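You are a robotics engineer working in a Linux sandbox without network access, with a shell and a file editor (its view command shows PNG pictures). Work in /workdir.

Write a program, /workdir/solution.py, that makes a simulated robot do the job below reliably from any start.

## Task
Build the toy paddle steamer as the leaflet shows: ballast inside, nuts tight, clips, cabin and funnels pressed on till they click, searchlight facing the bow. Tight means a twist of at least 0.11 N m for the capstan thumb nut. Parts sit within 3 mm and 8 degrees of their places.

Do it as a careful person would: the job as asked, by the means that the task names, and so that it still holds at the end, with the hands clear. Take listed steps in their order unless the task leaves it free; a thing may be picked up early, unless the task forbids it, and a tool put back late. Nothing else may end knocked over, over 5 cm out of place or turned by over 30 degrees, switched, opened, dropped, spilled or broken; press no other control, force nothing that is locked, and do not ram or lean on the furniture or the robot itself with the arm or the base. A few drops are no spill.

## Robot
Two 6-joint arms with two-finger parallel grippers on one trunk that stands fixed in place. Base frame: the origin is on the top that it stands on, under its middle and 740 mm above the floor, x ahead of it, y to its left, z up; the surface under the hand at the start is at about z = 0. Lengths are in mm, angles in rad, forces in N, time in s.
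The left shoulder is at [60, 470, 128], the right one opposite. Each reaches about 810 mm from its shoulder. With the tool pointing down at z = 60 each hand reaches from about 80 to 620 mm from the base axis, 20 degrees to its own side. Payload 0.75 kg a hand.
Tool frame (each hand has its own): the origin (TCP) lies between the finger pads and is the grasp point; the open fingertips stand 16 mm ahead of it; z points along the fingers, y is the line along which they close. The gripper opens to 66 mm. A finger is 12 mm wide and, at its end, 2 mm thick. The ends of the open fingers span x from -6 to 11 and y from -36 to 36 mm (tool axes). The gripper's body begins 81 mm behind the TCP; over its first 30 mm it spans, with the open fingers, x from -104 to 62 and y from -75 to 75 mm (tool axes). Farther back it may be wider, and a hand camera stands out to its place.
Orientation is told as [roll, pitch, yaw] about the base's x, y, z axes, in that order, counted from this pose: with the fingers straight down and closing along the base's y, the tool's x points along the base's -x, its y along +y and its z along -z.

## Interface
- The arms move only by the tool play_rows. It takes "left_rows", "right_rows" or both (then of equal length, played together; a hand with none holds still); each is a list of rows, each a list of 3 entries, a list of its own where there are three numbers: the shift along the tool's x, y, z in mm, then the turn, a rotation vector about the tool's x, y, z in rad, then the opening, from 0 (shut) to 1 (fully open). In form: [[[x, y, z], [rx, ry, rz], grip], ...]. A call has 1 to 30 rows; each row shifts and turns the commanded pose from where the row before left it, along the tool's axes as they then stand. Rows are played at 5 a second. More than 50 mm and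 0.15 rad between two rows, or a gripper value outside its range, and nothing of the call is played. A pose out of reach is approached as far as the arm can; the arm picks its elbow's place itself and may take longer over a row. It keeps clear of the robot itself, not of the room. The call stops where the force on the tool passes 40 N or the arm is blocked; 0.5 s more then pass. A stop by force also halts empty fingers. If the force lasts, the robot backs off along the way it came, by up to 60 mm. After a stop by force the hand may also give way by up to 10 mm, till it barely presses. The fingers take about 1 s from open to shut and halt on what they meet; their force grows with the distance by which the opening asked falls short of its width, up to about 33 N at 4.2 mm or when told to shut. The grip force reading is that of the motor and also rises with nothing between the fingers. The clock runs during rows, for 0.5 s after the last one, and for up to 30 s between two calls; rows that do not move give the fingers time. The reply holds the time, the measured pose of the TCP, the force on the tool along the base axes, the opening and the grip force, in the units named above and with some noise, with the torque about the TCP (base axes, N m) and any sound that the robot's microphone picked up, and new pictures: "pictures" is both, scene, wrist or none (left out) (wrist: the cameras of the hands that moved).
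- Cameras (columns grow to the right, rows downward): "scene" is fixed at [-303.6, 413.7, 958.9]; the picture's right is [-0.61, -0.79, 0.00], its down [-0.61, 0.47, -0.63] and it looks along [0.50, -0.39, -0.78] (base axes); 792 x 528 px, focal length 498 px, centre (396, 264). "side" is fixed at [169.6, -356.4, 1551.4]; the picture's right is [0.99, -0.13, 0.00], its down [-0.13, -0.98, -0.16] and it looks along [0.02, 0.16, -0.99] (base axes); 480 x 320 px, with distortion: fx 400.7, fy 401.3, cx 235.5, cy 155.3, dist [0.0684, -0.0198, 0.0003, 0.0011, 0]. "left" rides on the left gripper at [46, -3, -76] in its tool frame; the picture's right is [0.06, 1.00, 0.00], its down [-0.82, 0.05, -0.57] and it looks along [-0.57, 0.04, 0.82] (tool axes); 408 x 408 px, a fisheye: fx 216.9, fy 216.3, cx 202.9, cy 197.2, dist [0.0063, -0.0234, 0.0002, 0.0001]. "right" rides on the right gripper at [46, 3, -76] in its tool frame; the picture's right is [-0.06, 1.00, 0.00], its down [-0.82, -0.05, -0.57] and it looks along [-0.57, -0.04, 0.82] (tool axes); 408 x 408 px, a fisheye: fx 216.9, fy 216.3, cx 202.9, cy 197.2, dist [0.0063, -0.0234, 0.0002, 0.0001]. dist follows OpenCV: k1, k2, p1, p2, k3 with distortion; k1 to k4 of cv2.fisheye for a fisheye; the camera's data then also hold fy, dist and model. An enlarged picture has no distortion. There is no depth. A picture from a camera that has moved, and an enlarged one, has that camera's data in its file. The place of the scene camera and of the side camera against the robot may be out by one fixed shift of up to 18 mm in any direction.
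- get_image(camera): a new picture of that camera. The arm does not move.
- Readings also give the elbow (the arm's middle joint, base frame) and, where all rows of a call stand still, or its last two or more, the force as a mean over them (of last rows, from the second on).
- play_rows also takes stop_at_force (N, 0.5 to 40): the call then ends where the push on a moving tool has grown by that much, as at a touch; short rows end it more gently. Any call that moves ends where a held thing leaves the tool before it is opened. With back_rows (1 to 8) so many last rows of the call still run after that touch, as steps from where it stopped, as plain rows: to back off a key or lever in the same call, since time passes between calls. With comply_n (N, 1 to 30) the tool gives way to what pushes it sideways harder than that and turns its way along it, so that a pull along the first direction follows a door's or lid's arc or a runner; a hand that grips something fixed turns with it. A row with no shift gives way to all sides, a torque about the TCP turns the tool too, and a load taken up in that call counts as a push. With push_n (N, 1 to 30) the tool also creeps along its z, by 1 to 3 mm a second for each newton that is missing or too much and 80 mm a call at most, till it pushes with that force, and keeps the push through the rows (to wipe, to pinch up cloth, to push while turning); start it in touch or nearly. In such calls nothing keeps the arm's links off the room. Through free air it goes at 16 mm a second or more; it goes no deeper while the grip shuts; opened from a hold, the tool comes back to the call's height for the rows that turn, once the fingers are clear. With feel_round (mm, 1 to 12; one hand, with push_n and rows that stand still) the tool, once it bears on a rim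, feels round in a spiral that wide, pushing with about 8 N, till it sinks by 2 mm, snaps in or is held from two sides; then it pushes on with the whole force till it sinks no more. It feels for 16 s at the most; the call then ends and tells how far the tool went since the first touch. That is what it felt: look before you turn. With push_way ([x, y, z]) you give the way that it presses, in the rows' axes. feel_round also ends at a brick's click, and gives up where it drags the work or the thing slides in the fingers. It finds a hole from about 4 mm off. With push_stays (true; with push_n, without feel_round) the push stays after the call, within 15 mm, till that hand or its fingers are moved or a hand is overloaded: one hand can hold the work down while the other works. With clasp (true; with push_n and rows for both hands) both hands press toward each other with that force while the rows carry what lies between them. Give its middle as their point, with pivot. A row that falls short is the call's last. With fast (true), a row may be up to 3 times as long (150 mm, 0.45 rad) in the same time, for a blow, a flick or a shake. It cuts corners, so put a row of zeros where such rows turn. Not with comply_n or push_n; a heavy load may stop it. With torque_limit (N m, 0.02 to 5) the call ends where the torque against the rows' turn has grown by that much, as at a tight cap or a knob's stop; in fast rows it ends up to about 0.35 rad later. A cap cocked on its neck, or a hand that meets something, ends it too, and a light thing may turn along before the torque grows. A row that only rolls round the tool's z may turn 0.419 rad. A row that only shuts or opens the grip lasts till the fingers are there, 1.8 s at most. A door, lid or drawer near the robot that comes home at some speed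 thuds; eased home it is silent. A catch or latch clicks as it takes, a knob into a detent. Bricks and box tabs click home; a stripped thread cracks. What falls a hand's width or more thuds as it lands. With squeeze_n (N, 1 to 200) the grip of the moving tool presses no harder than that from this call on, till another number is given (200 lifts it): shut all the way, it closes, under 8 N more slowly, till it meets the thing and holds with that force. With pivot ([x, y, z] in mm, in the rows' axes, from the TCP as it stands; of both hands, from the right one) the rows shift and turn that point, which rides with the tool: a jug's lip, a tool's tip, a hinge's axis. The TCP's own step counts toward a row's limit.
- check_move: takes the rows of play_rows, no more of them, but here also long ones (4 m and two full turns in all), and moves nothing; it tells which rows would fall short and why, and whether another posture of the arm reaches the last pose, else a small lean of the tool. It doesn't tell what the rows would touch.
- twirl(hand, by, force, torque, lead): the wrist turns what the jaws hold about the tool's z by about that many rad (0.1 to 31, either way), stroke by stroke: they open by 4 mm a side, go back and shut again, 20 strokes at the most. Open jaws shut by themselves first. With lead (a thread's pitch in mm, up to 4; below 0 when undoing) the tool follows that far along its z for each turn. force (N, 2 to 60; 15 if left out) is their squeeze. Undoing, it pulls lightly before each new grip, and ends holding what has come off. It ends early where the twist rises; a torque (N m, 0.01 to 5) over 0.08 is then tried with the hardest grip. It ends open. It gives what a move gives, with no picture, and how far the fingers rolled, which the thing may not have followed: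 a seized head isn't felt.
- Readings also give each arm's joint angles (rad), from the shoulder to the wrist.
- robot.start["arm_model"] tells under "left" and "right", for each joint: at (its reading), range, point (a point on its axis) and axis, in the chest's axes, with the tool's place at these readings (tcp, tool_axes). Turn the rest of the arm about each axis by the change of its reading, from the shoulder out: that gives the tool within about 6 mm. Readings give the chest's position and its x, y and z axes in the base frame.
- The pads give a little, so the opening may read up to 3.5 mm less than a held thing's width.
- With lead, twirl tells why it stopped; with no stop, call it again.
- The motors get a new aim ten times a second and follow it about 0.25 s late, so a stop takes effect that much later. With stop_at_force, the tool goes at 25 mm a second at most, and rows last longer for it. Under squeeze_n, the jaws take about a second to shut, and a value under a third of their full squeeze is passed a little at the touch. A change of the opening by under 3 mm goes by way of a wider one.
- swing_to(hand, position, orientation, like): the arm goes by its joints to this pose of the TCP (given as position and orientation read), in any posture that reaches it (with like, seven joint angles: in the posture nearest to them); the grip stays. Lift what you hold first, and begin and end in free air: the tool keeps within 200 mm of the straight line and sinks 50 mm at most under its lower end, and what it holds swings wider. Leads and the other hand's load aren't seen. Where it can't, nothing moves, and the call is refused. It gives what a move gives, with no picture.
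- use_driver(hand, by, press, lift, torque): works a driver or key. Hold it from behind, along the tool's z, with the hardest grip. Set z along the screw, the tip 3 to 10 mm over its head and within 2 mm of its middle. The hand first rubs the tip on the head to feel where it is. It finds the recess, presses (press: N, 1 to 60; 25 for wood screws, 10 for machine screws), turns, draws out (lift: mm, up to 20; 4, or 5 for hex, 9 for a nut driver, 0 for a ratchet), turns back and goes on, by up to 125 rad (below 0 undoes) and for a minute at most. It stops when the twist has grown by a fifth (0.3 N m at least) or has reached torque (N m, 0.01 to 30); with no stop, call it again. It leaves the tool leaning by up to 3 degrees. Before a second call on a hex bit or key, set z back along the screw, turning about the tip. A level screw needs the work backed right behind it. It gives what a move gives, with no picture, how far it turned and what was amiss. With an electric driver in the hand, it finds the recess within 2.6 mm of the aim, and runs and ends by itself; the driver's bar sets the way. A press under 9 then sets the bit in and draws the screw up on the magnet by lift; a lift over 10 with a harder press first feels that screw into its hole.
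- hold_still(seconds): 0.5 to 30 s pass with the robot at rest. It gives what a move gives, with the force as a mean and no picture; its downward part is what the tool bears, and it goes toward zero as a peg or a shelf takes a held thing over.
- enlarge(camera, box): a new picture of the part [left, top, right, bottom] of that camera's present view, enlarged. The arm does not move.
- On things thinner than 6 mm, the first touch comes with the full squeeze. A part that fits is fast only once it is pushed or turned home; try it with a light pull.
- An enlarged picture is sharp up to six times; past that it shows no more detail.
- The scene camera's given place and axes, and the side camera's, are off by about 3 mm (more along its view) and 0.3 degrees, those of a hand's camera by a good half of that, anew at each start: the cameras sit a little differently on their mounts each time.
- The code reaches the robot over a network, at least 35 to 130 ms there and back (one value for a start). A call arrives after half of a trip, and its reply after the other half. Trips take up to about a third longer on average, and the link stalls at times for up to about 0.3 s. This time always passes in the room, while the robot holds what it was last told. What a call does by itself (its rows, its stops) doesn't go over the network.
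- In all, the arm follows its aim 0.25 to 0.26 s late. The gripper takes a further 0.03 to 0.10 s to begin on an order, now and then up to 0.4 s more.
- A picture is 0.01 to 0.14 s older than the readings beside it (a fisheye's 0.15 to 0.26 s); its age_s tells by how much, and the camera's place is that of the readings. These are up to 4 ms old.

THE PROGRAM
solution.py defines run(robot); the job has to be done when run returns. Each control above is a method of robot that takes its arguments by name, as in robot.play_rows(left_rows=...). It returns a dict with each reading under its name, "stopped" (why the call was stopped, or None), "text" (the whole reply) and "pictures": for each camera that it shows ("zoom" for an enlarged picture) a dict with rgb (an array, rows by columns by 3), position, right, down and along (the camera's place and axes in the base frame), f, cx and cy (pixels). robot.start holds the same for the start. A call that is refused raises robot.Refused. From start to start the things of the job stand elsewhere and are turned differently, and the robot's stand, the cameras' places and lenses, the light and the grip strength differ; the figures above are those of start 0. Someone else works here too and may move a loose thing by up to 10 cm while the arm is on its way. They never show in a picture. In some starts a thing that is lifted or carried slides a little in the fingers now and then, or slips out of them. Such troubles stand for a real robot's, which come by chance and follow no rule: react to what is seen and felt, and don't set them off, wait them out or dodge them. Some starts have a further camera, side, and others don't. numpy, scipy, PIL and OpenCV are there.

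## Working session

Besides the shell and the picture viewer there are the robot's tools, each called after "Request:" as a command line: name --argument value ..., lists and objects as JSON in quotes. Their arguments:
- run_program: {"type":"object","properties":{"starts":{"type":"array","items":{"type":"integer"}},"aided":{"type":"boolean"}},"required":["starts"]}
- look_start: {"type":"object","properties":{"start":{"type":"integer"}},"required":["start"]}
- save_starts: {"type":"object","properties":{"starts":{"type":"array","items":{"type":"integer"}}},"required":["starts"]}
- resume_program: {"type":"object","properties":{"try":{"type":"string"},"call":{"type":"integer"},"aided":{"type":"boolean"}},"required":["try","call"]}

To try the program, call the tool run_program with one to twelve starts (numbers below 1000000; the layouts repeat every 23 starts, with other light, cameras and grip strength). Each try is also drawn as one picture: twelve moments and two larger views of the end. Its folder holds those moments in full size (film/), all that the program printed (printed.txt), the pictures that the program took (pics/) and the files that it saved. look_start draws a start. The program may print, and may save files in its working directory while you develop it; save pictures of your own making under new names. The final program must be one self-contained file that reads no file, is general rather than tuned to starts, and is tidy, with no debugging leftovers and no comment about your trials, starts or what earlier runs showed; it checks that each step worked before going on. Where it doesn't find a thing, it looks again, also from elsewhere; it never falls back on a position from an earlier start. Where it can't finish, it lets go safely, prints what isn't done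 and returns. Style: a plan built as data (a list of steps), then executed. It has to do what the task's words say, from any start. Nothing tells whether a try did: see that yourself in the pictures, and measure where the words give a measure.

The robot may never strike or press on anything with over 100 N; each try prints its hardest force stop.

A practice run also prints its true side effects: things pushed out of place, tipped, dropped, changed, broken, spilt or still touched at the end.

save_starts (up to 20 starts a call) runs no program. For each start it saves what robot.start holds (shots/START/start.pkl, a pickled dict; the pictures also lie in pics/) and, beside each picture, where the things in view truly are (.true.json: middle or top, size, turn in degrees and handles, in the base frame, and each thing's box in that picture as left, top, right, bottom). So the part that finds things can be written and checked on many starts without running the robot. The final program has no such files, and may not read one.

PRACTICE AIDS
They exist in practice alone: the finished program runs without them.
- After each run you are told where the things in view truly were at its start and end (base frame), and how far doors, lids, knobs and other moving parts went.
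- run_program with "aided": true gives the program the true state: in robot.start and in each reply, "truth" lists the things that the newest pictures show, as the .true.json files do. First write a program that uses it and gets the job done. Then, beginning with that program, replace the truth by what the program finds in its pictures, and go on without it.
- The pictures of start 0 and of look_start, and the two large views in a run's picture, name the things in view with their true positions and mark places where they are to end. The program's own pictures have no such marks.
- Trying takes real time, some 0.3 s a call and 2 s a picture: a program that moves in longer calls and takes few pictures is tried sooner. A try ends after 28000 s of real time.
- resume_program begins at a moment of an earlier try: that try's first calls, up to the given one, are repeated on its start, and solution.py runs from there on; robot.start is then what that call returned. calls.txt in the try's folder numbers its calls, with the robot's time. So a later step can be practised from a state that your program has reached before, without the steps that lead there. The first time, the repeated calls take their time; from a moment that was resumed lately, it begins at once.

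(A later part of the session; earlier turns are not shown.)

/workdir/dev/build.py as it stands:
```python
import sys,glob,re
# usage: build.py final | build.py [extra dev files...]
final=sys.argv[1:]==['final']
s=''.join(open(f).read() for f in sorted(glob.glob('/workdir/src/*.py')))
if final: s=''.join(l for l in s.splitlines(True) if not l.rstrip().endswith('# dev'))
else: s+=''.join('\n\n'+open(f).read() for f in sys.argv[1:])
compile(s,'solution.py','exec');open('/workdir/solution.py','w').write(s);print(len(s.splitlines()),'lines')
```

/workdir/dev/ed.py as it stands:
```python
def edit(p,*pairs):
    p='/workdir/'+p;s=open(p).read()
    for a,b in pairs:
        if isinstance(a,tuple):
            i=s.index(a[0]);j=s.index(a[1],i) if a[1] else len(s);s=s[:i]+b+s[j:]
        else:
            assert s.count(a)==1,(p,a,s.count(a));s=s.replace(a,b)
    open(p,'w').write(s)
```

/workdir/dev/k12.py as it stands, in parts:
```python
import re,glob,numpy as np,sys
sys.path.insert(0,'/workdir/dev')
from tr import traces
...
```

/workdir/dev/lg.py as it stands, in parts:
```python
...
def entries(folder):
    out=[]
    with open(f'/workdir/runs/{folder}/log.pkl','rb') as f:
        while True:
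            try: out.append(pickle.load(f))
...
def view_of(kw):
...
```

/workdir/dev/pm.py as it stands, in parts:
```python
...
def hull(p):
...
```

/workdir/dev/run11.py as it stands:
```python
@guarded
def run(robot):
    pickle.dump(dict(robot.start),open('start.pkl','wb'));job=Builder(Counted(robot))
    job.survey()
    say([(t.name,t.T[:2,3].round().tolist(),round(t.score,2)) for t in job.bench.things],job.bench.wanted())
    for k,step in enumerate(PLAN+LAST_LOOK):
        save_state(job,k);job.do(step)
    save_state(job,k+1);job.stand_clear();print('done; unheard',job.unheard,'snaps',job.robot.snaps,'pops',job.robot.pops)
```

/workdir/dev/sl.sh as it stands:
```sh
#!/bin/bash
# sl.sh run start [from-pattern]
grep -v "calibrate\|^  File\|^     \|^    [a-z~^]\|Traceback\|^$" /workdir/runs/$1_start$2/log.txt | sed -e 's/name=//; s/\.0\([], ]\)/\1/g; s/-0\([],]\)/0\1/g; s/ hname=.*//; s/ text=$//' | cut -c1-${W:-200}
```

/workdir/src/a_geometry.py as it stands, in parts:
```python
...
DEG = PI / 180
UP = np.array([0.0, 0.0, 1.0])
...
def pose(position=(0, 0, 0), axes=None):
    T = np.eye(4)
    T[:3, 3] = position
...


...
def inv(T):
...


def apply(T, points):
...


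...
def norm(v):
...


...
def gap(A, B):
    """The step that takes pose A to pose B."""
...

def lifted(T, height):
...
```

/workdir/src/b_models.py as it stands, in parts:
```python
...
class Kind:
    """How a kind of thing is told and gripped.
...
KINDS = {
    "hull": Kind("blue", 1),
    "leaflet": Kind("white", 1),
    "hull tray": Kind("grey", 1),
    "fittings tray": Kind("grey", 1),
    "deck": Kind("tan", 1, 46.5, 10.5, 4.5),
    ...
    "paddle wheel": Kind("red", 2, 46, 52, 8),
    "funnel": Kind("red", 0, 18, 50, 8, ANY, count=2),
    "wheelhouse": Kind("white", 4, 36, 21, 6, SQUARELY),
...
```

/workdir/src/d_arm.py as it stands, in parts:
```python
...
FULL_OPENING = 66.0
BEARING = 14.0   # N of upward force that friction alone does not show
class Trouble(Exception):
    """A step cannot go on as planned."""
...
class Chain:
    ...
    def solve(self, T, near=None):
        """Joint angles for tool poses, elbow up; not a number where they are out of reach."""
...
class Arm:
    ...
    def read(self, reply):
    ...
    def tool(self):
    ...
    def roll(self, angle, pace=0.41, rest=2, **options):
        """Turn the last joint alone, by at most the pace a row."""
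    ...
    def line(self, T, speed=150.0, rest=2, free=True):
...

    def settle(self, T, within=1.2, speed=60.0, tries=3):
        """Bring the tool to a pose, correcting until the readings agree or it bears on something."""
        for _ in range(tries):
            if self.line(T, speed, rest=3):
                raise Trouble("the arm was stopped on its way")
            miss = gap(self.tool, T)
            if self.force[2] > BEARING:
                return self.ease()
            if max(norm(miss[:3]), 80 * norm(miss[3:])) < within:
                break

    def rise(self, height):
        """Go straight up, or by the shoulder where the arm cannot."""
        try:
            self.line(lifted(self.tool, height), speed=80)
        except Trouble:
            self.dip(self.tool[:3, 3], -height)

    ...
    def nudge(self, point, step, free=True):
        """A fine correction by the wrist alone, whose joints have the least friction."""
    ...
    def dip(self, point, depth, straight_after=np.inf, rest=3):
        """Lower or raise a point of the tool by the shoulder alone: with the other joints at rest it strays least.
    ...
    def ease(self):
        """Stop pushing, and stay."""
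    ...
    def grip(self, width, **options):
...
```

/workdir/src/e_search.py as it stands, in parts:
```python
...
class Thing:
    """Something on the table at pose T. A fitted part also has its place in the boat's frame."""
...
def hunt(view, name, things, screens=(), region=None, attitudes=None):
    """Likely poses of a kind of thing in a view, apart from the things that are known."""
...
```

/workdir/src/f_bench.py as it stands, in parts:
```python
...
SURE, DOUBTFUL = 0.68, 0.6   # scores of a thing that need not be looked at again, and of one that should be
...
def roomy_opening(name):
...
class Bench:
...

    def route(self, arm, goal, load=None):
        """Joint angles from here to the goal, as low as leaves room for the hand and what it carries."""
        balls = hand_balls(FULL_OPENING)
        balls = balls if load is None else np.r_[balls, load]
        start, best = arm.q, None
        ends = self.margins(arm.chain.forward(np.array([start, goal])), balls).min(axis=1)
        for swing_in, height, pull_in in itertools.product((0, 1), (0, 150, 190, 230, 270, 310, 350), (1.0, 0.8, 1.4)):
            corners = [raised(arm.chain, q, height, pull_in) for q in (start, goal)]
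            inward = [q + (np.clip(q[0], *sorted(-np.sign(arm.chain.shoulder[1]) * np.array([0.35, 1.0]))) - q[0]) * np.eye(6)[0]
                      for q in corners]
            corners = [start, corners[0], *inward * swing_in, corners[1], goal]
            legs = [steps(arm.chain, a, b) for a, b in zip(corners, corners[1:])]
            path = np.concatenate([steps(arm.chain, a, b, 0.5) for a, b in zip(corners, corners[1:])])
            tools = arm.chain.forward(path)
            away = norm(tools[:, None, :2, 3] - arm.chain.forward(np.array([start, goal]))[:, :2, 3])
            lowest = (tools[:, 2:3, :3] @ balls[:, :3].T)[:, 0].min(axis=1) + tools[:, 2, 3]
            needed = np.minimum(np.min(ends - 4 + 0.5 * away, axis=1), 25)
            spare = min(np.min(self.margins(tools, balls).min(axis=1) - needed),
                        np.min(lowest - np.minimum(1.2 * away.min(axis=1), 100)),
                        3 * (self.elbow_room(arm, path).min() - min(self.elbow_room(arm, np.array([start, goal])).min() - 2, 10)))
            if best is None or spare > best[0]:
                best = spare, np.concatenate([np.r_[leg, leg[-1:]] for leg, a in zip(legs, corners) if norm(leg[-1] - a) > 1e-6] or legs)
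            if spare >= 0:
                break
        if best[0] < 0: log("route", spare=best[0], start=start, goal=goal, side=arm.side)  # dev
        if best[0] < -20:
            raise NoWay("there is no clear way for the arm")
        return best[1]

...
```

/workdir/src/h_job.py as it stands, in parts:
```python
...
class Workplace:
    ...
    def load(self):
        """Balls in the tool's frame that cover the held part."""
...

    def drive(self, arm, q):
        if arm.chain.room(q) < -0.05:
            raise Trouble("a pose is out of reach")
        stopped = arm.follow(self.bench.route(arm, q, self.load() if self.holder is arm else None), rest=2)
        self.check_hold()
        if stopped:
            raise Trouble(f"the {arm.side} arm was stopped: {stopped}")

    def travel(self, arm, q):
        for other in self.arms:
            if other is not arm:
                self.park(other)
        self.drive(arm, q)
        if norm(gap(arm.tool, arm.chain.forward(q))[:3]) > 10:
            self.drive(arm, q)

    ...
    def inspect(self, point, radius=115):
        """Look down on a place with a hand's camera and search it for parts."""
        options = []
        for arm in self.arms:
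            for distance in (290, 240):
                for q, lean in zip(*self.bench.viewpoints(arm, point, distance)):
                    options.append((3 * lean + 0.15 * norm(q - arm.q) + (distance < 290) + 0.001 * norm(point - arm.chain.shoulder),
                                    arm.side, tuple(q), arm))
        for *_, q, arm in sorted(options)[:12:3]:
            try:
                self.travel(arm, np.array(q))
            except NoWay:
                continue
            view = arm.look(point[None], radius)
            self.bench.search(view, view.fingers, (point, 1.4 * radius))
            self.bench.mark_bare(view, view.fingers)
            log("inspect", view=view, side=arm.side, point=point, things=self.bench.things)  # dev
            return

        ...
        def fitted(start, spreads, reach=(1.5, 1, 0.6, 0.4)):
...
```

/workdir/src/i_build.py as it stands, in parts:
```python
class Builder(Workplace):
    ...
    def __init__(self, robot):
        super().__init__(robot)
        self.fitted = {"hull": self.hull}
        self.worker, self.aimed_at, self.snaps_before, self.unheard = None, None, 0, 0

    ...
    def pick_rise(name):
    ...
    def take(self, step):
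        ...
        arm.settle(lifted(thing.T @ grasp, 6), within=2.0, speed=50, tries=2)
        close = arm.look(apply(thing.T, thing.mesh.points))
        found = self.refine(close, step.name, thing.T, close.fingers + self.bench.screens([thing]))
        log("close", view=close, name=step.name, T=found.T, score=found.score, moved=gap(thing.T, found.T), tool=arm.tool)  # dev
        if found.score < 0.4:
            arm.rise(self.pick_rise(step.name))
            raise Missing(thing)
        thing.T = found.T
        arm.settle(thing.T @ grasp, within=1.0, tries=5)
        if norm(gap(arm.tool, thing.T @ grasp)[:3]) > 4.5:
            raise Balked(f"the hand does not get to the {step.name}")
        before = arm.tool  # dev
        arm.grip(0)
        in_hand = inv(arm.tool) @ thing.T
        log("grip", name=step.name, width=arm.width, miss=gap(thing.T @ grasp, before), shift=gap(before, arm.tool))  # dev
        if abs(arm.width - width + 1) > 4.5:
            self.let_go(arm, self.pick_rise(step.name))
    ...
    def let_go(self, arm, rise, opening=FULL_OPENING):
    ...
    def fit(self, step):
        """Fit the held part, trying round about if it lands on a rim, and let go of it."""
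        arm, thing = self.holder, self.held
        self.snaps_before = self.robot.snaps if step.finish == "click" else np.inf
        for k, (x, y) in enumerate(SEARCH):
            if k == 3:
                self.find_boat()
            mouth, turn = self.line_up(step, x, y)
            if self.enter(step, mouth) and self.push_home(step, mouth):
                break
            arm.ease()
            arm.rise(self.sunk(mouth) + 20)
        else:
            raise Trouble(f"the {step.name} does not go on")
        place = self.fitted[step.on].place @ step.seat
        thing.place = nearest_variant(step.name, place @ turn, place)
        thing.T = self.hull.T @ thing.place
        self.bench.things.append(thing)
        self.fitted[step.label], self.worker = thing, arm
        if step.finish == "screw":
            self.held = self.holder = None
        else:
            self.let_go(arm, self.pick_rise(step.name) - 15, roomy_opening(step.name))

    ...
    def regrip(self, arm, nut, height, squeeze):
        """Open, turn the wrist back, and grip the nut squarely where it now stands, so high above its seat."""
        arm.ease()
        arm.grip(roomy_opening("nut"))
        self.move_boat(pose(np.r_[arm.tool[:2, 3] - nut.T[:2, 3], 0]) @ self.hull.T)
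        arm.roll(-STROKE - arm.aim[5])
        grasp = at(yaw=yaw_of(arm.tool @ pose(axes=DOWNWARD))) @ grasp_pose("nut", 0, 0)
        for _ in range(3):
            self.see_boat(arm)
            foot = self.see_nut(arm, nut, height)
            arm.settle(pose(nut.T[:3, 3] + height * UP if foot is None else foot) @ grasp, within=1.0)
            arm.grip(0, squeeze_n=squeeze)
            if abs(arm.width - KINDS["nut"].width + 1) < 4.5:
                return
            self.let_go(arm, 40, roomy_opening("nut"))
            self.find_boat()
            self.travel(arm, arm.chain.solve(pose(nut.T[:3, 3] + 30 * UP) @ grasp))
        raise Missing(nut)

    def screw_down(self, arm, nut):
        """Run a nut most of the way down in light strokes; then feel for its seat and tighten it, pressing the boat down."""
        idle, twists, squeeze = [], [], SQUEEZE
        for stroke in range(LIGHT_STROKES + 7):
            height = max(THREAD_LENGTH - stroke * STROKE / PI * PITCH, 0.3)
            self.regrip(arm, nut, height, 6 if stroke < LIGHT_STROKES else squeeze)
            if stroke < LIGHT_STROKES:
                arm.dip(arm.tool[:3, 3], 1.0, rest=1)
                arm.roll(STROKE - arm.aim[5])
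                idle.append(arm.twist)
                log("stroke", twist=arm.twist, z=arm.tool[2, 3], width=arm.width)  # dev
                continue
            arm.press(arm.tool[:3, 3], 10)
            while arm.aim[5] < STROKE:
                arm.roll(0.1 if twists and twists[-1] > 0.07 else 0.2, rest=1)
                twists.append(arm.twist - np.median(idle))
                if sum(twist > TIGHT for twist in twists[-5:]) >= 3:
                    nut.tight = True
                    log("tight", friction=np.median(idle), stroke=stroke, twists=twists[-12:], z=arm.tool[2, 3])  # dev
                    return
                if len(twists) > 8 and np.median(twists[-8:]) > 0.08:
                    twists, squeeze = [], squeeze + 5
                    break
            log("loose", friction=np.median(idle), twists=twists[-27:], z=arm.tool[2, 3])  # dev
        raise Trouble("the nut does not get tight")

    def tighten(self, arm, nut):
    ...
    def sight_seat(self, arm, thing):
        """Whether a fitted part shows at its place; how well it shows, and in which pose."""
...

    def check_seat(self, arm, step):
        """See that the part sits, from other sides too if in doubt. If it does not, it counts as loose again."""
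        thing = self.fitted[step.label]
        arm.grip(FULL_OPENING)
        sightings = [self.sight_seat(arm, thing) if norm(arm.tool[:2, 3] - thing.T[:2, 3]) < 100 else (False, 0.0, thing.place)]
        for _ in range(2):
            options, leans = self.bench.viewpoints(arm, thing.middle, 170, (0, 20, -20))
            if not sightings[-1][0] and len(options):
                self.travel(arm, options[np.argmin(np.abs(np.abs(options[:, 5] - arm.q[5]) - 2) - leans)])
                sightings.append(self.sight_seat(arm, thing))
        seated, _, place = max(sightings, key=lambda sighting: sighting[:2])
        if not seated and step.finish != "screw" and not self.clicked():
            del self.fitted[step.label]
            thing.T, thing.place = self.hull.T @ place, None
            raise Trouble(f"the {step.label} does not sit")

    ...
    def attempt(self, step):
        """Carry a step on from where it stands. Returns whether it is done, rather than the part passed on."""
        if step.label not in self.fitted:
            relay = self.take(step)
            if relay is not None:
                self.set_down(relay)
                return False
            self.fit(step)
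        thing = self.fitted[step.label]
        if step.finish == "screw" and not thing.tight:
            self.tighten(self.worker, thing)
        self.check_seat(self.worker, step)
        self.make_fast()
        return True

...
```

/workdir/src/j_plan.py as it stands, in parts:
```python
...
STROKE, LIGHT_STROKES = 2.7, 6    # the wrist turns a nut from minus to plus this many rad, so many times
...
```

```bash
cd /workdir; python3 - <<'E'
import sys;sys.path.insert(0,'/workdir/dev')
from ed import edit
edit('src/d_arm.py',
(('    def settle(self','    def rise('),'''    def settle(self, T, within=1.2, speed=60.0, tries=3):
        """Bring the tool to a pose, correcting until the readings agree or it bears on something.

        The large joints stick and overshoot, so the wrist corrects what it can, and each try asks for less.
        """
        miss = np.full(6, np.inf)
        for k in range(tries):
            by_wrist = abs(miss[2]) < within and norm(miss[:2]) < 3 and norm(miss[3:5]) < 1.5 * DEG
            if self.nudge(T[:3, 3], 0.8 * miss[[0, 1, 5]]) if by_wrist else self.line(T, speed, rest=3):
                raise Trouble("the arm was stopped on its way")
            miss = gap(self.tool, T)
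            if self.force[2] > BEARING:
                return self.ease()
            if max(norm(miss[:3]), 80 * abs(miss[5]), 50 * norm(miss[3:5])) < within * (1 + 0.3 * k):
                break

'''))
edit('src/i_build.py',
('arm.settle(thing.T @ grasp, within=1.0, tries=5)','arm.settle(thing.T @ grasp, within=1.0, tries=8)'),
('''            arm.settle(pose(nut.T[:3, 3] + height * UP if foot is None else foot) @ grasp, within=1.0)
''','''            arm.settle(pose(nut.T[:3, 3] + height * UP if foot is None else foot) @ grasp, within=1.0, tries=6)
'''),
('''                arm.dip(arm.tool[:3, 3], 1.0, rest=1)
                arm.roll(STROKE - arm.aim[5])
                idle.append(arm.twist)
''','''                gripped = arm.width
                arm.dip(arm.tool[:3, 3], 1.0, rest=1)
                arm.roll(STROKE - arm.aim[5])
                idle.append(arm.twist)
                if arm.width < gripped - 1:   # it has strayed to the pads' edge, where turning back would strike it
                    self.let_go(arm, 25, roomy_opening("nut"))
'''),
('self.worker, self.aimed_at, self.snaps_before, self.unheard = None, None, 0, 0','self.workers, self.aimed_at, self.snaps_before, self.unheard = {}, None, 0, 0'),
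('''        self.fitted[step.label], self.worker = thing, arm
''','''        self.fitted[step.label] = thing
        self.workers[step.label] = arm, inv(self.hull.T) @ lifted(arm.tool, self.pick_rise(step.name) - 15)
'''),
('''    def check_seat(self, arm, step):''','''    def check_seat(self, step):'''),
('''        thing = self.fitted[step.label]
        arm.grip(FULL_OPENING)
        sightings = [self.sight_seat(arm, thing) if norm(arm.tool[:2, 3] - thing.T[:2, 3]) < 100 else (False, 0.0, thing.place)]
''','''        thing, (arm, over) = self.fitted[step.label], self.workers[step.label]
        arm.grip(FULL_OPENING)
        if norm(gap(arm.tool, self.hull.T @ over)[:2]) > 50:
            self.travel(arm, arm.chain.solve(self.hull.T @ over))
        sightings = [self.sight_seat(arm, thing)]
'''),
('self.tighten(self.worker, thing)','self.tighten(self.workers[step.label][0], thing)'),
('self.check_seat(self.worker, step)','self.check_seat(step)'))
E
grep -n "worker\b" src/*.py dev/logs.py; W=170 dev/sl.sh 028 43 | awk '/== step 11/{f=1} /== step 12/{f=0} f' | grep -v " inspect" | head -14 | cut -c1-150;  W=170 dev/sl.sh 028 43 | awk '/== step 10/{f=1} /== step 11/{f=0} f' | head -4 | cut -c1-150; W=900 dev/sl.sh 028 43 | grep -m1 "^\[(" | tr -d "'" | cut -c100-900; W=170 dev/sl.sh 028 43 | awk '/== step 11/{f=1} /== step 12/{f=0} f' | grep -B2 -m1 " plan "| cut -c1-150
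```

```text
== step 11 starboard funnel call 855 t 1278 cpu 64
#350 t1356 c908 route spare=-19.73 start=[0.6,-0.27,1.88,-0.02,1.55,1.78] goal=[1.9,-0.5,2.02,0,1.62,-2.81] side=left
#352 t1371 c912 route spare=-16.79 start=[1.86,-0.5,2.04,0.01,1.62,-2.85] goal=[-1.64,0.07,2.06,-0.33,1.73,-0.4] side=left
#376 t1498 c968 trouble what=Trouble('no funnel has been found')
#393 t1579 c1025 route spare=-19.73 start=[0.6,-0.27,1.88,-0.03,1.54,1.78] goal=[1.9,-0.5,2.02,0,1.62,-2.81] side=left
#395 t1594 c1029 route spare=-13.44 start=[1.88,-0.51,2.04,0.02,1.63,-2.83] goal=[-1.64,0.07,2.06,-0.33,1.73,-0.4] side=left
#418 t1716 c1082 trouble what=Trouble('no funnel has been found')
#439 t1808 c1144 route spare=-5.55 start=[0.55,-0.48,2.08,0.24,1.59,1.34] goal=[2,-0.67,2.12,0.18,1.5,-0.75] side=left
#441 t1819 c1147 route spare=-0.26 start=[1.95,-0.69,2.14,0.19,1.53,-0.79] goal=[-0.7,-0.35,1.93,0,1.56,-1.09] side=left
#458 t1895 c1184 plan funnel cost=0.2 lean=0 yaw=30 side=right at=[332.87,-235.45,-0.2] relay=None
#459 t1900 c1186 locate funnel score=0.85 moved=[2.53,-0.44,3.09,0,0,0]
#460 t1907 c1191 close funnel score=0.82 moved=[-0.09,0.5,-0.07,0,0,0.05]
#461 t1911 c1194 grip funnel width=16.8 miss=[0.29,-0.22,-0.6,0,0,0] shift=[0.23,-0.15,-0.12,0,0,0]
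#462 t1919 c1197 boat support=0.77 moved=[-0.7,1.1,-0.38,0.01,-0.01,0]
== step 10 port funnel call 821 t 1231 cpu 62
#315 t1231 c821 plan funnel cost=0.5 lean=-10 yaw=45 side=right at=[341.59,-172.28,2.3] relay=None
#316 t1235 c823 locate funnel score=0.8 moved=[-4.74,1.13,0.4,0.02,0,0]
#317 t1239 c826 close funnel score=0.81 moved=[-0.27,0.37,0.24,0,0,-0.03]
307, -267], 1.0), (funnel, [342, -172], 0.84), (cabin, [412, -204], 0.81), (clip, [46, 294], 0.88), (clip, [94, 240], 0.88), (crown, [437, 34], 0.87), (life ring, [201, -236], 0.83), (basket, [104, -194], 0.83), (ballast, [-9, 281], 0.82), (crown, [373, 14], 0.81), (roof, [245, -343], 0.81), (searchlight, [175, -377], 0.77), (wheelhouse, [509, -220], 0.74), (mast, [343, -367], 0.74), (deck, [393, 426], 0.83), (nut, [603, 378], 0.77), (paddle wheel, [140, 153], 0.69), (nut, [217, 355], 0.59)] [funnel, nut, life ring, pennant]
#456 t1893 c1182 inspect side=right point=[235.38,-109.76,0]
#457 t1895 c1184 inspect side=right point=[457.3,-183.03,0]
#458 t1895 c1184 plan funnel cost=0.2 lean=0 yaw=30 side=right at=[332.87,-235.45,-0.2] relay=None
```

```bash
cd /workdir; W=170 dev/sl.sh 028 43 | grep " inspect" | awk -F'point=\\[' '{split($2,a,","); d=sqrt((a[1]-335)^2+(a[2]+235)^2); if(d<150) print $1, a[1],a[2], d}' | head -20; W=170 dev/sl.sh 028 43 | grep -m1 " scene"
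```

```text
#338 t1303 c882 inspect side=right  340.07 -175.42 59.7953
#363 t1435 c939 inspect side=right  226.27 -319.16 137.496
#368 t1460 c951 inspect side=right  370.54 -288.48 64.2122
#369 t1462 c953 inspect side=right  459.56 -182.5 135.172
#381 t1526 c999 inspect side=right  340.07 -175.42 59.7953
#406 t1661 c1057 inspect side=right  232.75 -314.25 129.366
#412 t1688 c1070 inspect side=right  382.23 -279.68 65.0152
#413 t1691 c1072 inspect side=right  461.04 -173.33 140.318
#423 t1742 c1111 inspect side=right  335.07 -170.49 64.51
#452 t1872 c1173 inspect side=right  247.45 -299.72 108.875
#457 t1895 c1184 inspect side=right  457.3 -183.03 132.884
#23 t80 c57 scene 
```

```bash
cd /workdir; python3 dev/lg.py 028_start43 338 368 457 w=1500 >/dev/null; sed -n '1,200p' dev/lg.py | grep -n "^def " ; grep -n "def paint" -A22 src/c_vision.py | head -60
```

```text
2:def entries(folder):
8:def view_of(kw):
10:def picture(tag,kw,size=None,lines=True):
40:def pic(path):
46:def restored(folder,state,shot=None):
125:    def paint(self, name):
126-        """How well each pixel fits a paint, or either of two, from 0 to 1."""
127-        if " or " in name:
128-            return np.maximum(*map(self.paint, name.split(" or ")))
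129-        if name not in self.cache:
130-            low, high = np.float32(np.transpose(PAINTS[name]) + self.wood)
131-            off = np.maximum(np.maximum(low - self.colours, self.colours - high), 0)
132-            self.cache[name] = np.exp(-(off ** 2) @ np.float32([50, 500, 250]))
133-        return self.cache[name]
134-
135-    def balance(self):
136-        """Take the table's wood, the warmest of what is bright there, as the colour reference of this camera."""
137-        small = self.shrunk(self.size[0] / 400)
138-        points = TABLE[TABLE[..., 0] >= 0][::7]
139-        pixels = small.project(points[norm(points - self.T[:3, 3]) < 2 * self.T[2, 3]])
140-        colours = sample(small.colours, pixels[small.shows(pixels)])
141-        colours = colours[colours[:, 0] > np.percentile(colours[:, 0], 90) - 0.55]
142-        warmth = colours[:, 1] - colours[:, 2]
143-        self.wood = np.median(colours[warmth > np.percentile(warmth, 92) - 0.12], axis=0)
144-        return self.wood
145-
146-
147-def sample(image, pixels):
--
313:def paint_match(view, mesh, T, screens=()):
314-    """How well the picture shows the body's paints, and which share of the body is in sight."""
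315-    points, paints = facing_spots(view, mesh, T, 80)
316-    seen = in_sight(view, points, screens)
317-    if not seen.any():
318-        return 0.0, 0.0
319-    pixels, paints = view.project(points[seen]), paints[seen]
320-    total = sum(sample(view.paint(name), pixels[paints == name]).sum() for name in set(paints))
321-    return float(total / len(pixels)), float(seen.mean())
322-
323-
324-def flag_turned(view, T, screens, span):
325-    """The pennant's pose T, turned about its tube by up to span degrees to where the picture shows its flag."""
326-    turns = np.arange(-span, span + 1) * DEG
327-    points = np.array([apply(T @ at(yaw=turn), FLAG) for turn in turns])
328-    tube = Mesh(peg("red", 6.5, 0, 18))
329-    seen = in_sight(view, points.reshape(-1, 3), list(screens) + [(tube, T)]).reshape(len(turns), -1)
330-    red = np.mean(seen * (sample(view.paint("red"), view.project(points)) - 0.4), axis=1)
331-    return T @ at(yaw=turns[np.argmax(np.convolve(red, [1, 2, 3, 2, 1], "same") - 0.5 * np.abs(turns))])
332-
333-
334-def spill(view, mesh, T, paint):
335-    """How much of the picture just outside the body has this paint too."""
```

View /workdir/pics/m.png

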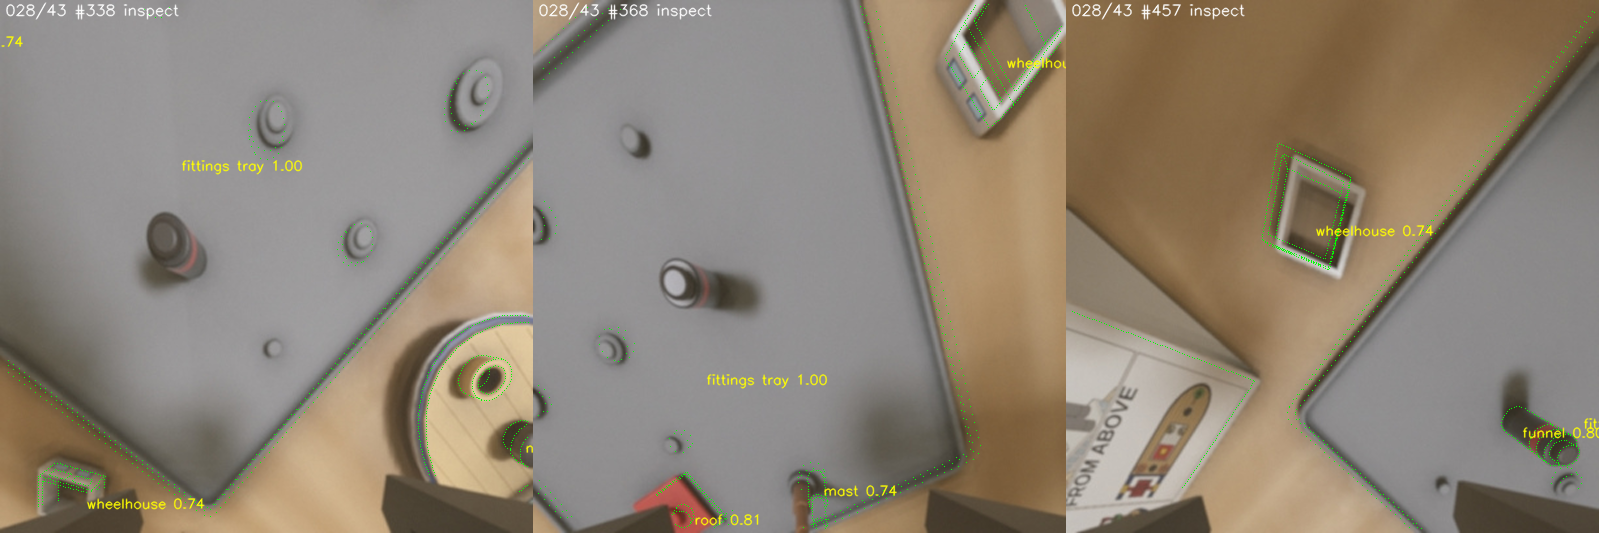

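```bash
cd /workdir; cat > dev/k13.py <<'E'
import sys,time
exec(open('/workdir/dev/lg.py').read().split("if __name__")[0])
E=entries('028_start43')
for paint in ('red','black','red or black'):
  KINDS['funnel'].paint=paint;out=[];t0=time.time()
  for n in (23,338,368,381,412,423,457):
    kw=E[n][1];v=view_of(kw);things=[Thing(a,T,s) for a,T,s in kw['things'] if s>=SURE and not (a=='funnel' and abs(T[1,3]+235)<15)]
    r=hunt(v,'funnel',things,v.fingers,(kw['point'],161) if 'point' in kw else None)
    out.append([(t.T[:2,3].round().tolist(),round(t.score,2)) for t in r[:2] if t.score>.2])
  print(paint,round(time.time()-t0,1),out)
E
python3 dev/k13.py; grep -n "PAINTS = " -A16 src/*.py | cut -c1-170
```

```text
red 0.2 [[], [], [], [], [], [], [([333.0, -235.0], 0.8)]]
black 1.5 [[([341.0, -236.0], 0.76), ([477.0, -710.0], 0.22)], [([335.0, -235.0], 0.61)], [([333.0, -236.0], 0.4), ([341.0, -354.0], 0.21)], [([335.0, -235.0], 0.58), ([485.0, -217.0], 0.22)], [([333.0, -236.0], 0.38), ([343.0, -348.0], 0.23)], [([335.0, -235.0], 0.58), ([485.0, -218.0], 0.21)], [([333.0, -236.0], 0.6), ([493.0, -217.0], 0.21)]]
red or black 1.6 [[([341.0, -236.0], 0.78), ([-25.0, -27.0], 0.44)], [([335.0, -234.0], 0.62), ([491.0, -217.0], 0.28)], [([333.0, -236.0], 0.51), ([344.0, -346.0], 0.2)], [([335.0, -235.0], 0.66), ([318.0, -69.0], 0.33)], [([333.0, -236.0], 0.51), ([344.0, -348.0], 0.23)], [([335.0, -235.0], 0.67), ([484.0, -214.0], 0.25)], [([333.0, -236.0], 0.8), ([495.0, -221.0], 0.36)]]
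src/c_vision.py:6:PAINTS = {   # ranges of View.colours, counted from the table's wood
src/c_vision.py-7-    "wood": [(-0.5, 0.3), (-0.04, 0.07), (-0.12, 0.06)],
src/c_vision.py-8-    "tan": [(-0.3, 0.45), (-0.09, 0.05), (-0.22, 0.06)],
src/c_vision.py-9-    "grey": [(-0.6, 0.15), (-0.19, -0.09), (0.17, 0.33)],
src/c_vision.py-10-    "white": [(-0.45, 1.0), (-0.18, -0.05), (0.12, 0.32)],
src/c_vision.py-11-    "steel": [(-0.9, 0.7), (-0.19, 0.0), (0.06, 0.32)],
src/c_vision.py-12-    "lens": [(-0.5, 1.0), (-0.2, 0.0), (-0.15, 0.32)],
src/c_vision.py-13-    "glass": [(-0.5, 0.6), (-0.5, -0.18), (0.25, 0.6)],
src/c_vision.py-14-    "black": [(-4.0, -0.42), (-0.22, 0.03), (-0.02, 0.4)],
src/c_vision.py-15-    "any": [(-4.0, 0.3), (-0.5, 0.2), (-0.4, 0.7)],
src/c_vision.py-16-    "blue": [(-2.0, 0.4), (-1.0, -0.2), (0.36, 1.2)],
src/c_vision.py-17-    "red": [(-2.0, 0.2), (0.28, 2.0), (-0.15, 0.4)],
src/c_vision.py-18-    "orange": [(-0.8, 0.4), (0.18, 0.7), (-1.2, -0.14)],
src/c_vision.py-19-    "brown": [(-1.3, -0.3), (0.07, 0.4), (-0.4, 0.06)],
src/c_vision.py-20-    "yellow": [(-1.2, 0.4), (-0.1, 0.16), (-2.5, -0.3)],
src/c_vision.py-21-    "green": [(-2.0, 0.1), (-1.5, -0.25), (-0.6, 0.05)],
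src/c_vision.py-22-}
```

```bash
cd /workdir; cat > dev/k14.py <<'E'
import sys,time,glob
exec(open('/workdir/dev/lg.py').read().split("if __name__")[0])
R={'red':[],'red or black':[]};J={'red':[],'red or black':[]};TT={'red':0,'red or black':0}
for f in sorted(glob.glob('/workdir/runs/02[68]_start*')):
    f=f.split('/')[-1];E=entries(f)
    for tag,kw in E[:45]:
      if tag in('scene','inspect'):
        v=view_of(kw);things=[Thing(a,T,s) for a,T,s in kw['things'] if s>=SURE and a in('hull','leaflet','hull tray','fittings tray')]
        tr=[t for t in things if t.name=='fittings tray'][0];true=np.array([apply(tr.T,[35,y,4]) for y in(96,32)])
        for paint in R:
            KINDS['funnel'].paint=paint;t0=time.time()
            r=[t for t in hunt(v,'funnel',things,v.fingers,(kw['point'],161) if 'point' in kw else None) if norm(t.T[:2,3])>70];TT[paint]+=time.time()-t0
            if tag=='scene': R[paint]+=[max([t.score for t in r if norm(t.T[:2,3]-p[:2])<12]+[0]) for p in true]
            J[paint]+=[(round(t.score,2),f,tag,t.T[:2,3].round().tolist()) for t in r if norm(t.T[:2,3]-true[:,:2]).min()>20]
for p in R: print(p,round(TT[p]),np.sort(R[p])[:14].round(2),len(R[p]),sorted(J[p])[::-1][:6])
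E
python3 dev/k14.py
```

```text
red 4 [0.   0.   0.   0.69 0.71 0.71 0.71 0.72 0.73 0.73 0.73 0.73 0.74 0.74] 48 [(0.33, '028_start63', 'inspect', [281.0, 498.0]), (0.32, '028_start53', 'inspect', [285.0, 364.0]), (0.29, '026_start49', 'inspect', [286.0, 435.0]), (0.29, '026_start42', 'scene', [385.0, -654.0]), (0.28, '026_start59', 'inspect', [258.0, 520.0]), (0.28, '026_start50', 'inspect', [260.0, 419.0])]
red or black 31 [0.69 0.71 0.72 0.72 0.72 0.72 0.73 0.73 0.73 0.73 0.73 0.74 0.74 0.74] 48 [(0.51, '028_start85', 'inspect', [168.0, 310.0]), (0.5, '026_start42', 'inspect', [381.0, -506.0]), (0.49, '028_start61', 'scene', [546.0, 421.0]), (0.49, '026_start62', 'inspect', [349.0, -365.0]), (0.48, '028_start57', 'inspect', [376.0, -500.0]), (0.48, '028_start44', 'inspect', [354.0, -510.0])]
```

```bash
cd /workdir; python3 - <<'E'
import sys;sys.path.insert(0,'/workdir/dev')
from ed import edit
edit('src/b_models.py',('"funnel": Kind("red", 0','"funnel": Kind("red or black", 0'))
edit('src/f_bench.py',
('def route(self, arm, goal, load=None):','def route(self, arm, goal, load, leeway):'),
('''        """Joint angles from here to the goal, as low as leaves room for the hand and what it carries."""''',
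'''        """Joint angles from here to the goal, as low as leaves room for the hand and what it carries.

        Where no way has all the room that is wanted, the best may fall short of it by the leeway.
        """'''),
('if best[0] < -20:','if best[0] < -leeway:'))
edit('src/h_job.py',
('def drive(self, arm, q):','def drive(self, arm, q, leeway=20):'),
('self.load() if self.holder is arm else None), rest=2)','self.load() if self.holder is arm else None, leeway), rest=2)'),
('def travel(self, arm, q):','def travel(self, arm, q, leeway=20):'),
('''        self.drive(arm, q)
        if norm(gap''','''        self.drive(arm, q, leeway)
        if norm(gap'''),
('self.travel(arm, np.array(q))','self.travel(arm, np.array(q), leeway=8)'))
E
python3 dev/st.py 028 2>&1 | awk '/^[0-9]/{h=$0;next} {n=gsub(/\|t/,"|t"); if(n>1) print h, $0}' | sed 's/S\[[^]]*\]/S/g; s/ e[-0-9.\/]*//g; s/st[0-9.]*\[[^]]*\]//g' | cut -c1-330; grep -h " dip " runs/028_start*/log.txt | awk -F'slid=' '{if($2>2)print $0}' | cut -c1-140
```

```text
2 port clip    53 R4/-20 |t3:0.3 (-0.0,-1.7,-10) p-0.4 p-0.9 SNAP POP |t4:0.4 p2.5 S S SNAP again:clip9>0
3 starboard clip    53 R8/40 |t5:0.6 (-2.0,-1.1,-7) p-5.1 |t2:0.5 (1.9,1.1,-7) p-1.2 SNAP p-1.4 POP S S SNAP again:clip9>0
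4 deck    45 L6/10  |t3:0.5 (-4.3,-1.9,1) (-4.3,-1.8,1) (-6.8,-4.0,1)  |t4:0.3 (-0.5,0.3,-7) (-0.7,0.6,-7) (-0.8,-0.4,-7)  |t5:0.6 (0.6,-1.2,-6) (0.3,-0.3,-8) (0.2,-0.4,-8) FB  |t4:0.5 (-1.5,-0.7,0) (-2.2,-1.2,0) (-1.7,-1.8,0)  |t3:0.4 (2.0,1.3,-9) p0.4 S[0.82 0.5 
4 deck    53 L1/0  |t3:0.5 (3.4,0.8,1) (4.0,1.8,1) (6.2,3.5,1)  |t5:0.6 (-0.6,-0.3,-5) p1.0 S
5 port life ring    61 L5/30 |t3:0.1 (-0.6,-1.1,-7) p5.0 p5.1 |t2:0.2 (-0.2,-0.3,-6) p6.3 p6.3 |t5:0.5 (-1.2,-0.9,-6) p6.3 p6.7 FB |t1:0.1 (-0.3,0.8,-6) p5.3 p5.1 S
7 stern nut    44 L0/0 !Missing('the nut is not where it was') L13/30> L0/0 |t0:0.4 (0.4,0.5,2) (1.6,1.9,2) (1.8,1.8,3) |t5:0.3 (1.7,0.1,2) (3.4,1.1,2) (5.0,1.0,3) |t9:1.0 (-1.3,-0.7,-7) p6.8 T[0.21, 0.13, 0.32, 0.32] S
7 stern nut    65 R0/0 |t8:0.5 (1.6,-0.2,2) (2.2,-0.5,2) (3.5,-0.3,2) |t4:0.4 (2.3,-0.2,2) (3.2,-0.9,1) (3.6,-0.5,1) |t8:0.5 (-2.0,0.4,-7) p7.0 T[0.21, 0.28, 0.29] S
8 bow nut    43 L10/-20> !Missing('the nut is not where it was') L16/-40> !Balked('the hand does not get to the nut') L19/-40> R0/0 |t6:0.5 (1.6,-0.5,1) (3.6,-0.2,0) (3.5,-0.3,1) |t4:0.5 (2.5,-0.4,-1) (2.2,1.1,-8) p5.3 T[0.32, 0.25, 0.17] S
8 bow nut    45 L11/20> R0/0 |t6:0.5 (2.1,0.6,1) (3.8,0.2,1) (3.0,1.5,1) |t3:0.2 (0.9,-0.4,-1) (0.4,-0.5,-6) p7.7 T[0.06, 0.1, 0.16, 0.16, 0.25] S
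8 bow nut    56 L0/0 |t6:0.5 (0.5,0.4,1) (1.0,0.5,1) (1.7,1.0,1) |t1:0.2 (0.2,-0.3,-0) (0.5,-0.0,-7) p6.3 T[0.12, 0.15, 0.18, 0.27, 0.29] S
8 bow nut    57 L8/0> R0/0 |t7:0.4 (1.9,-1.0,1) (3.3,-1.3,1) (4.7,-1.7,1) |t5:0.4 (1.5,1.3,1) (2.2,1.3,0) (1.9,1.7,1) |t4:0.4 (-2.0,0.2,-8) p5.8 T[0.31, 0.26, 0.19] S
9 cabin    43 R1/-10 |t2:0.3 (0.9,0.7,-1) (-0.2,-0.4,-3) (-3.0,0.6,-2) |t1:0.4 (0.4,1.0,-3) (1.3,0.8,-3) (0.6,0.5,-3) |t6:0.3 (-1.2,-0.0,-1) (-1.9,0.1,-3) (-2.8,0.5,-3) FB |t4:0.3 (-1.0,1.2,-7) SNAP p1.6 S
9 cabin    85 R1/0 |t7:0.5 (-1.7,0.4,-3) (-2.1,-0.5,-4) (-2.2,-1.1,-3) |t3:0.4 (1.1,-1.0,2) (-0.0,-0.9,-3) (0.4,-1.0,-3) |t2:0.2 (-2.3,-0.4,-9) SNAP p1.4 S
12 wheelhouse    44 R1/-10 |t9:0.8 (1.1,0.1,2) (1.7,1.3,2) (2.3,1.2,2) |t4:0.4 (0.7,1.1,-0) (0.7,0.8,-6) S
13 port crown    61 R2/-20 |t5:0.5 (2.5,0.8,1) POP (2.6,1.2,1) (2.7,2.2,1) |t5:0.6 (-0.3,-1.6,-6) S SNAP again:cabin9>0
17 searchlight    53 R0/0 |t2:0.1 (-4.5,-0.9,-1) (-3.2,-1.8,-2) |t4:0.2 (0.7,0.7,-8) S
17 searchlight    85 R13/20> R0/0 |t4:0.4 (0.6,0.4,3) (0.6,0.2,-3) (0.9,-0.1,-3) |t0:0.2 POP (0.9,0.7,1) SNAP (1.4,1.3,-6) p4.0 p4.0 S S
18 basket    44 R0/0 |t3:0.3 (0.1,-0.1,-0) (0.1,0.7,-3) (-1.5,0.3,-2) |t4:0.1 (0.9,0.1,-7) p1.6 S
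19 pennant    54 R5/-30 |t2:0.4 (-0.2,1.0,-9) p0.9 S S S !Trouble('the pennant does not sit') R4/0 |t8:0.5 (-0.4,0.4,-9) p-0.4 S
#161 t570 c368 dip name=nut miss=[-0.74,-0.01,-5.01,5.21,3.91,0.02] slid=2.05
#126 t451 c280 dip name=clip miss=[1.92,1.11,-7.36,0.45,-0.65,-0.13] slid=5.01
#423 t1593 c1068 dip name=searchlight miss=[-4.48,-0.95,-0.78,2.97,9.26,-1.05] slid=2.41
#245 t1050 c703 dip name=cabin miss=[-1.67,0.38,-3.41,-3.82,-4.39,-0.13] slid=2.05
#259 t1081 c724 dip name=cabin miss=[-0.04,-0.9,-3.02,-3.16,-5.11,-0.0] slid=2.54
```

```bash
cd /workdir; python3 dev/build.py dev/logs.py dev/run11.py; tar czf bak/src_029.tgz src dev; python3 -c "import ast;ast.parse(open('solution.py').read())"; grep -n "\.route(" src/*.py dev/logs.py | cut -c1-120
```

```text
2614 lines
src/h_job.py:61:        stopped = arm.follow(self.bench.route(arm, q, self.load() if self.holder is arm else None, leewa
```

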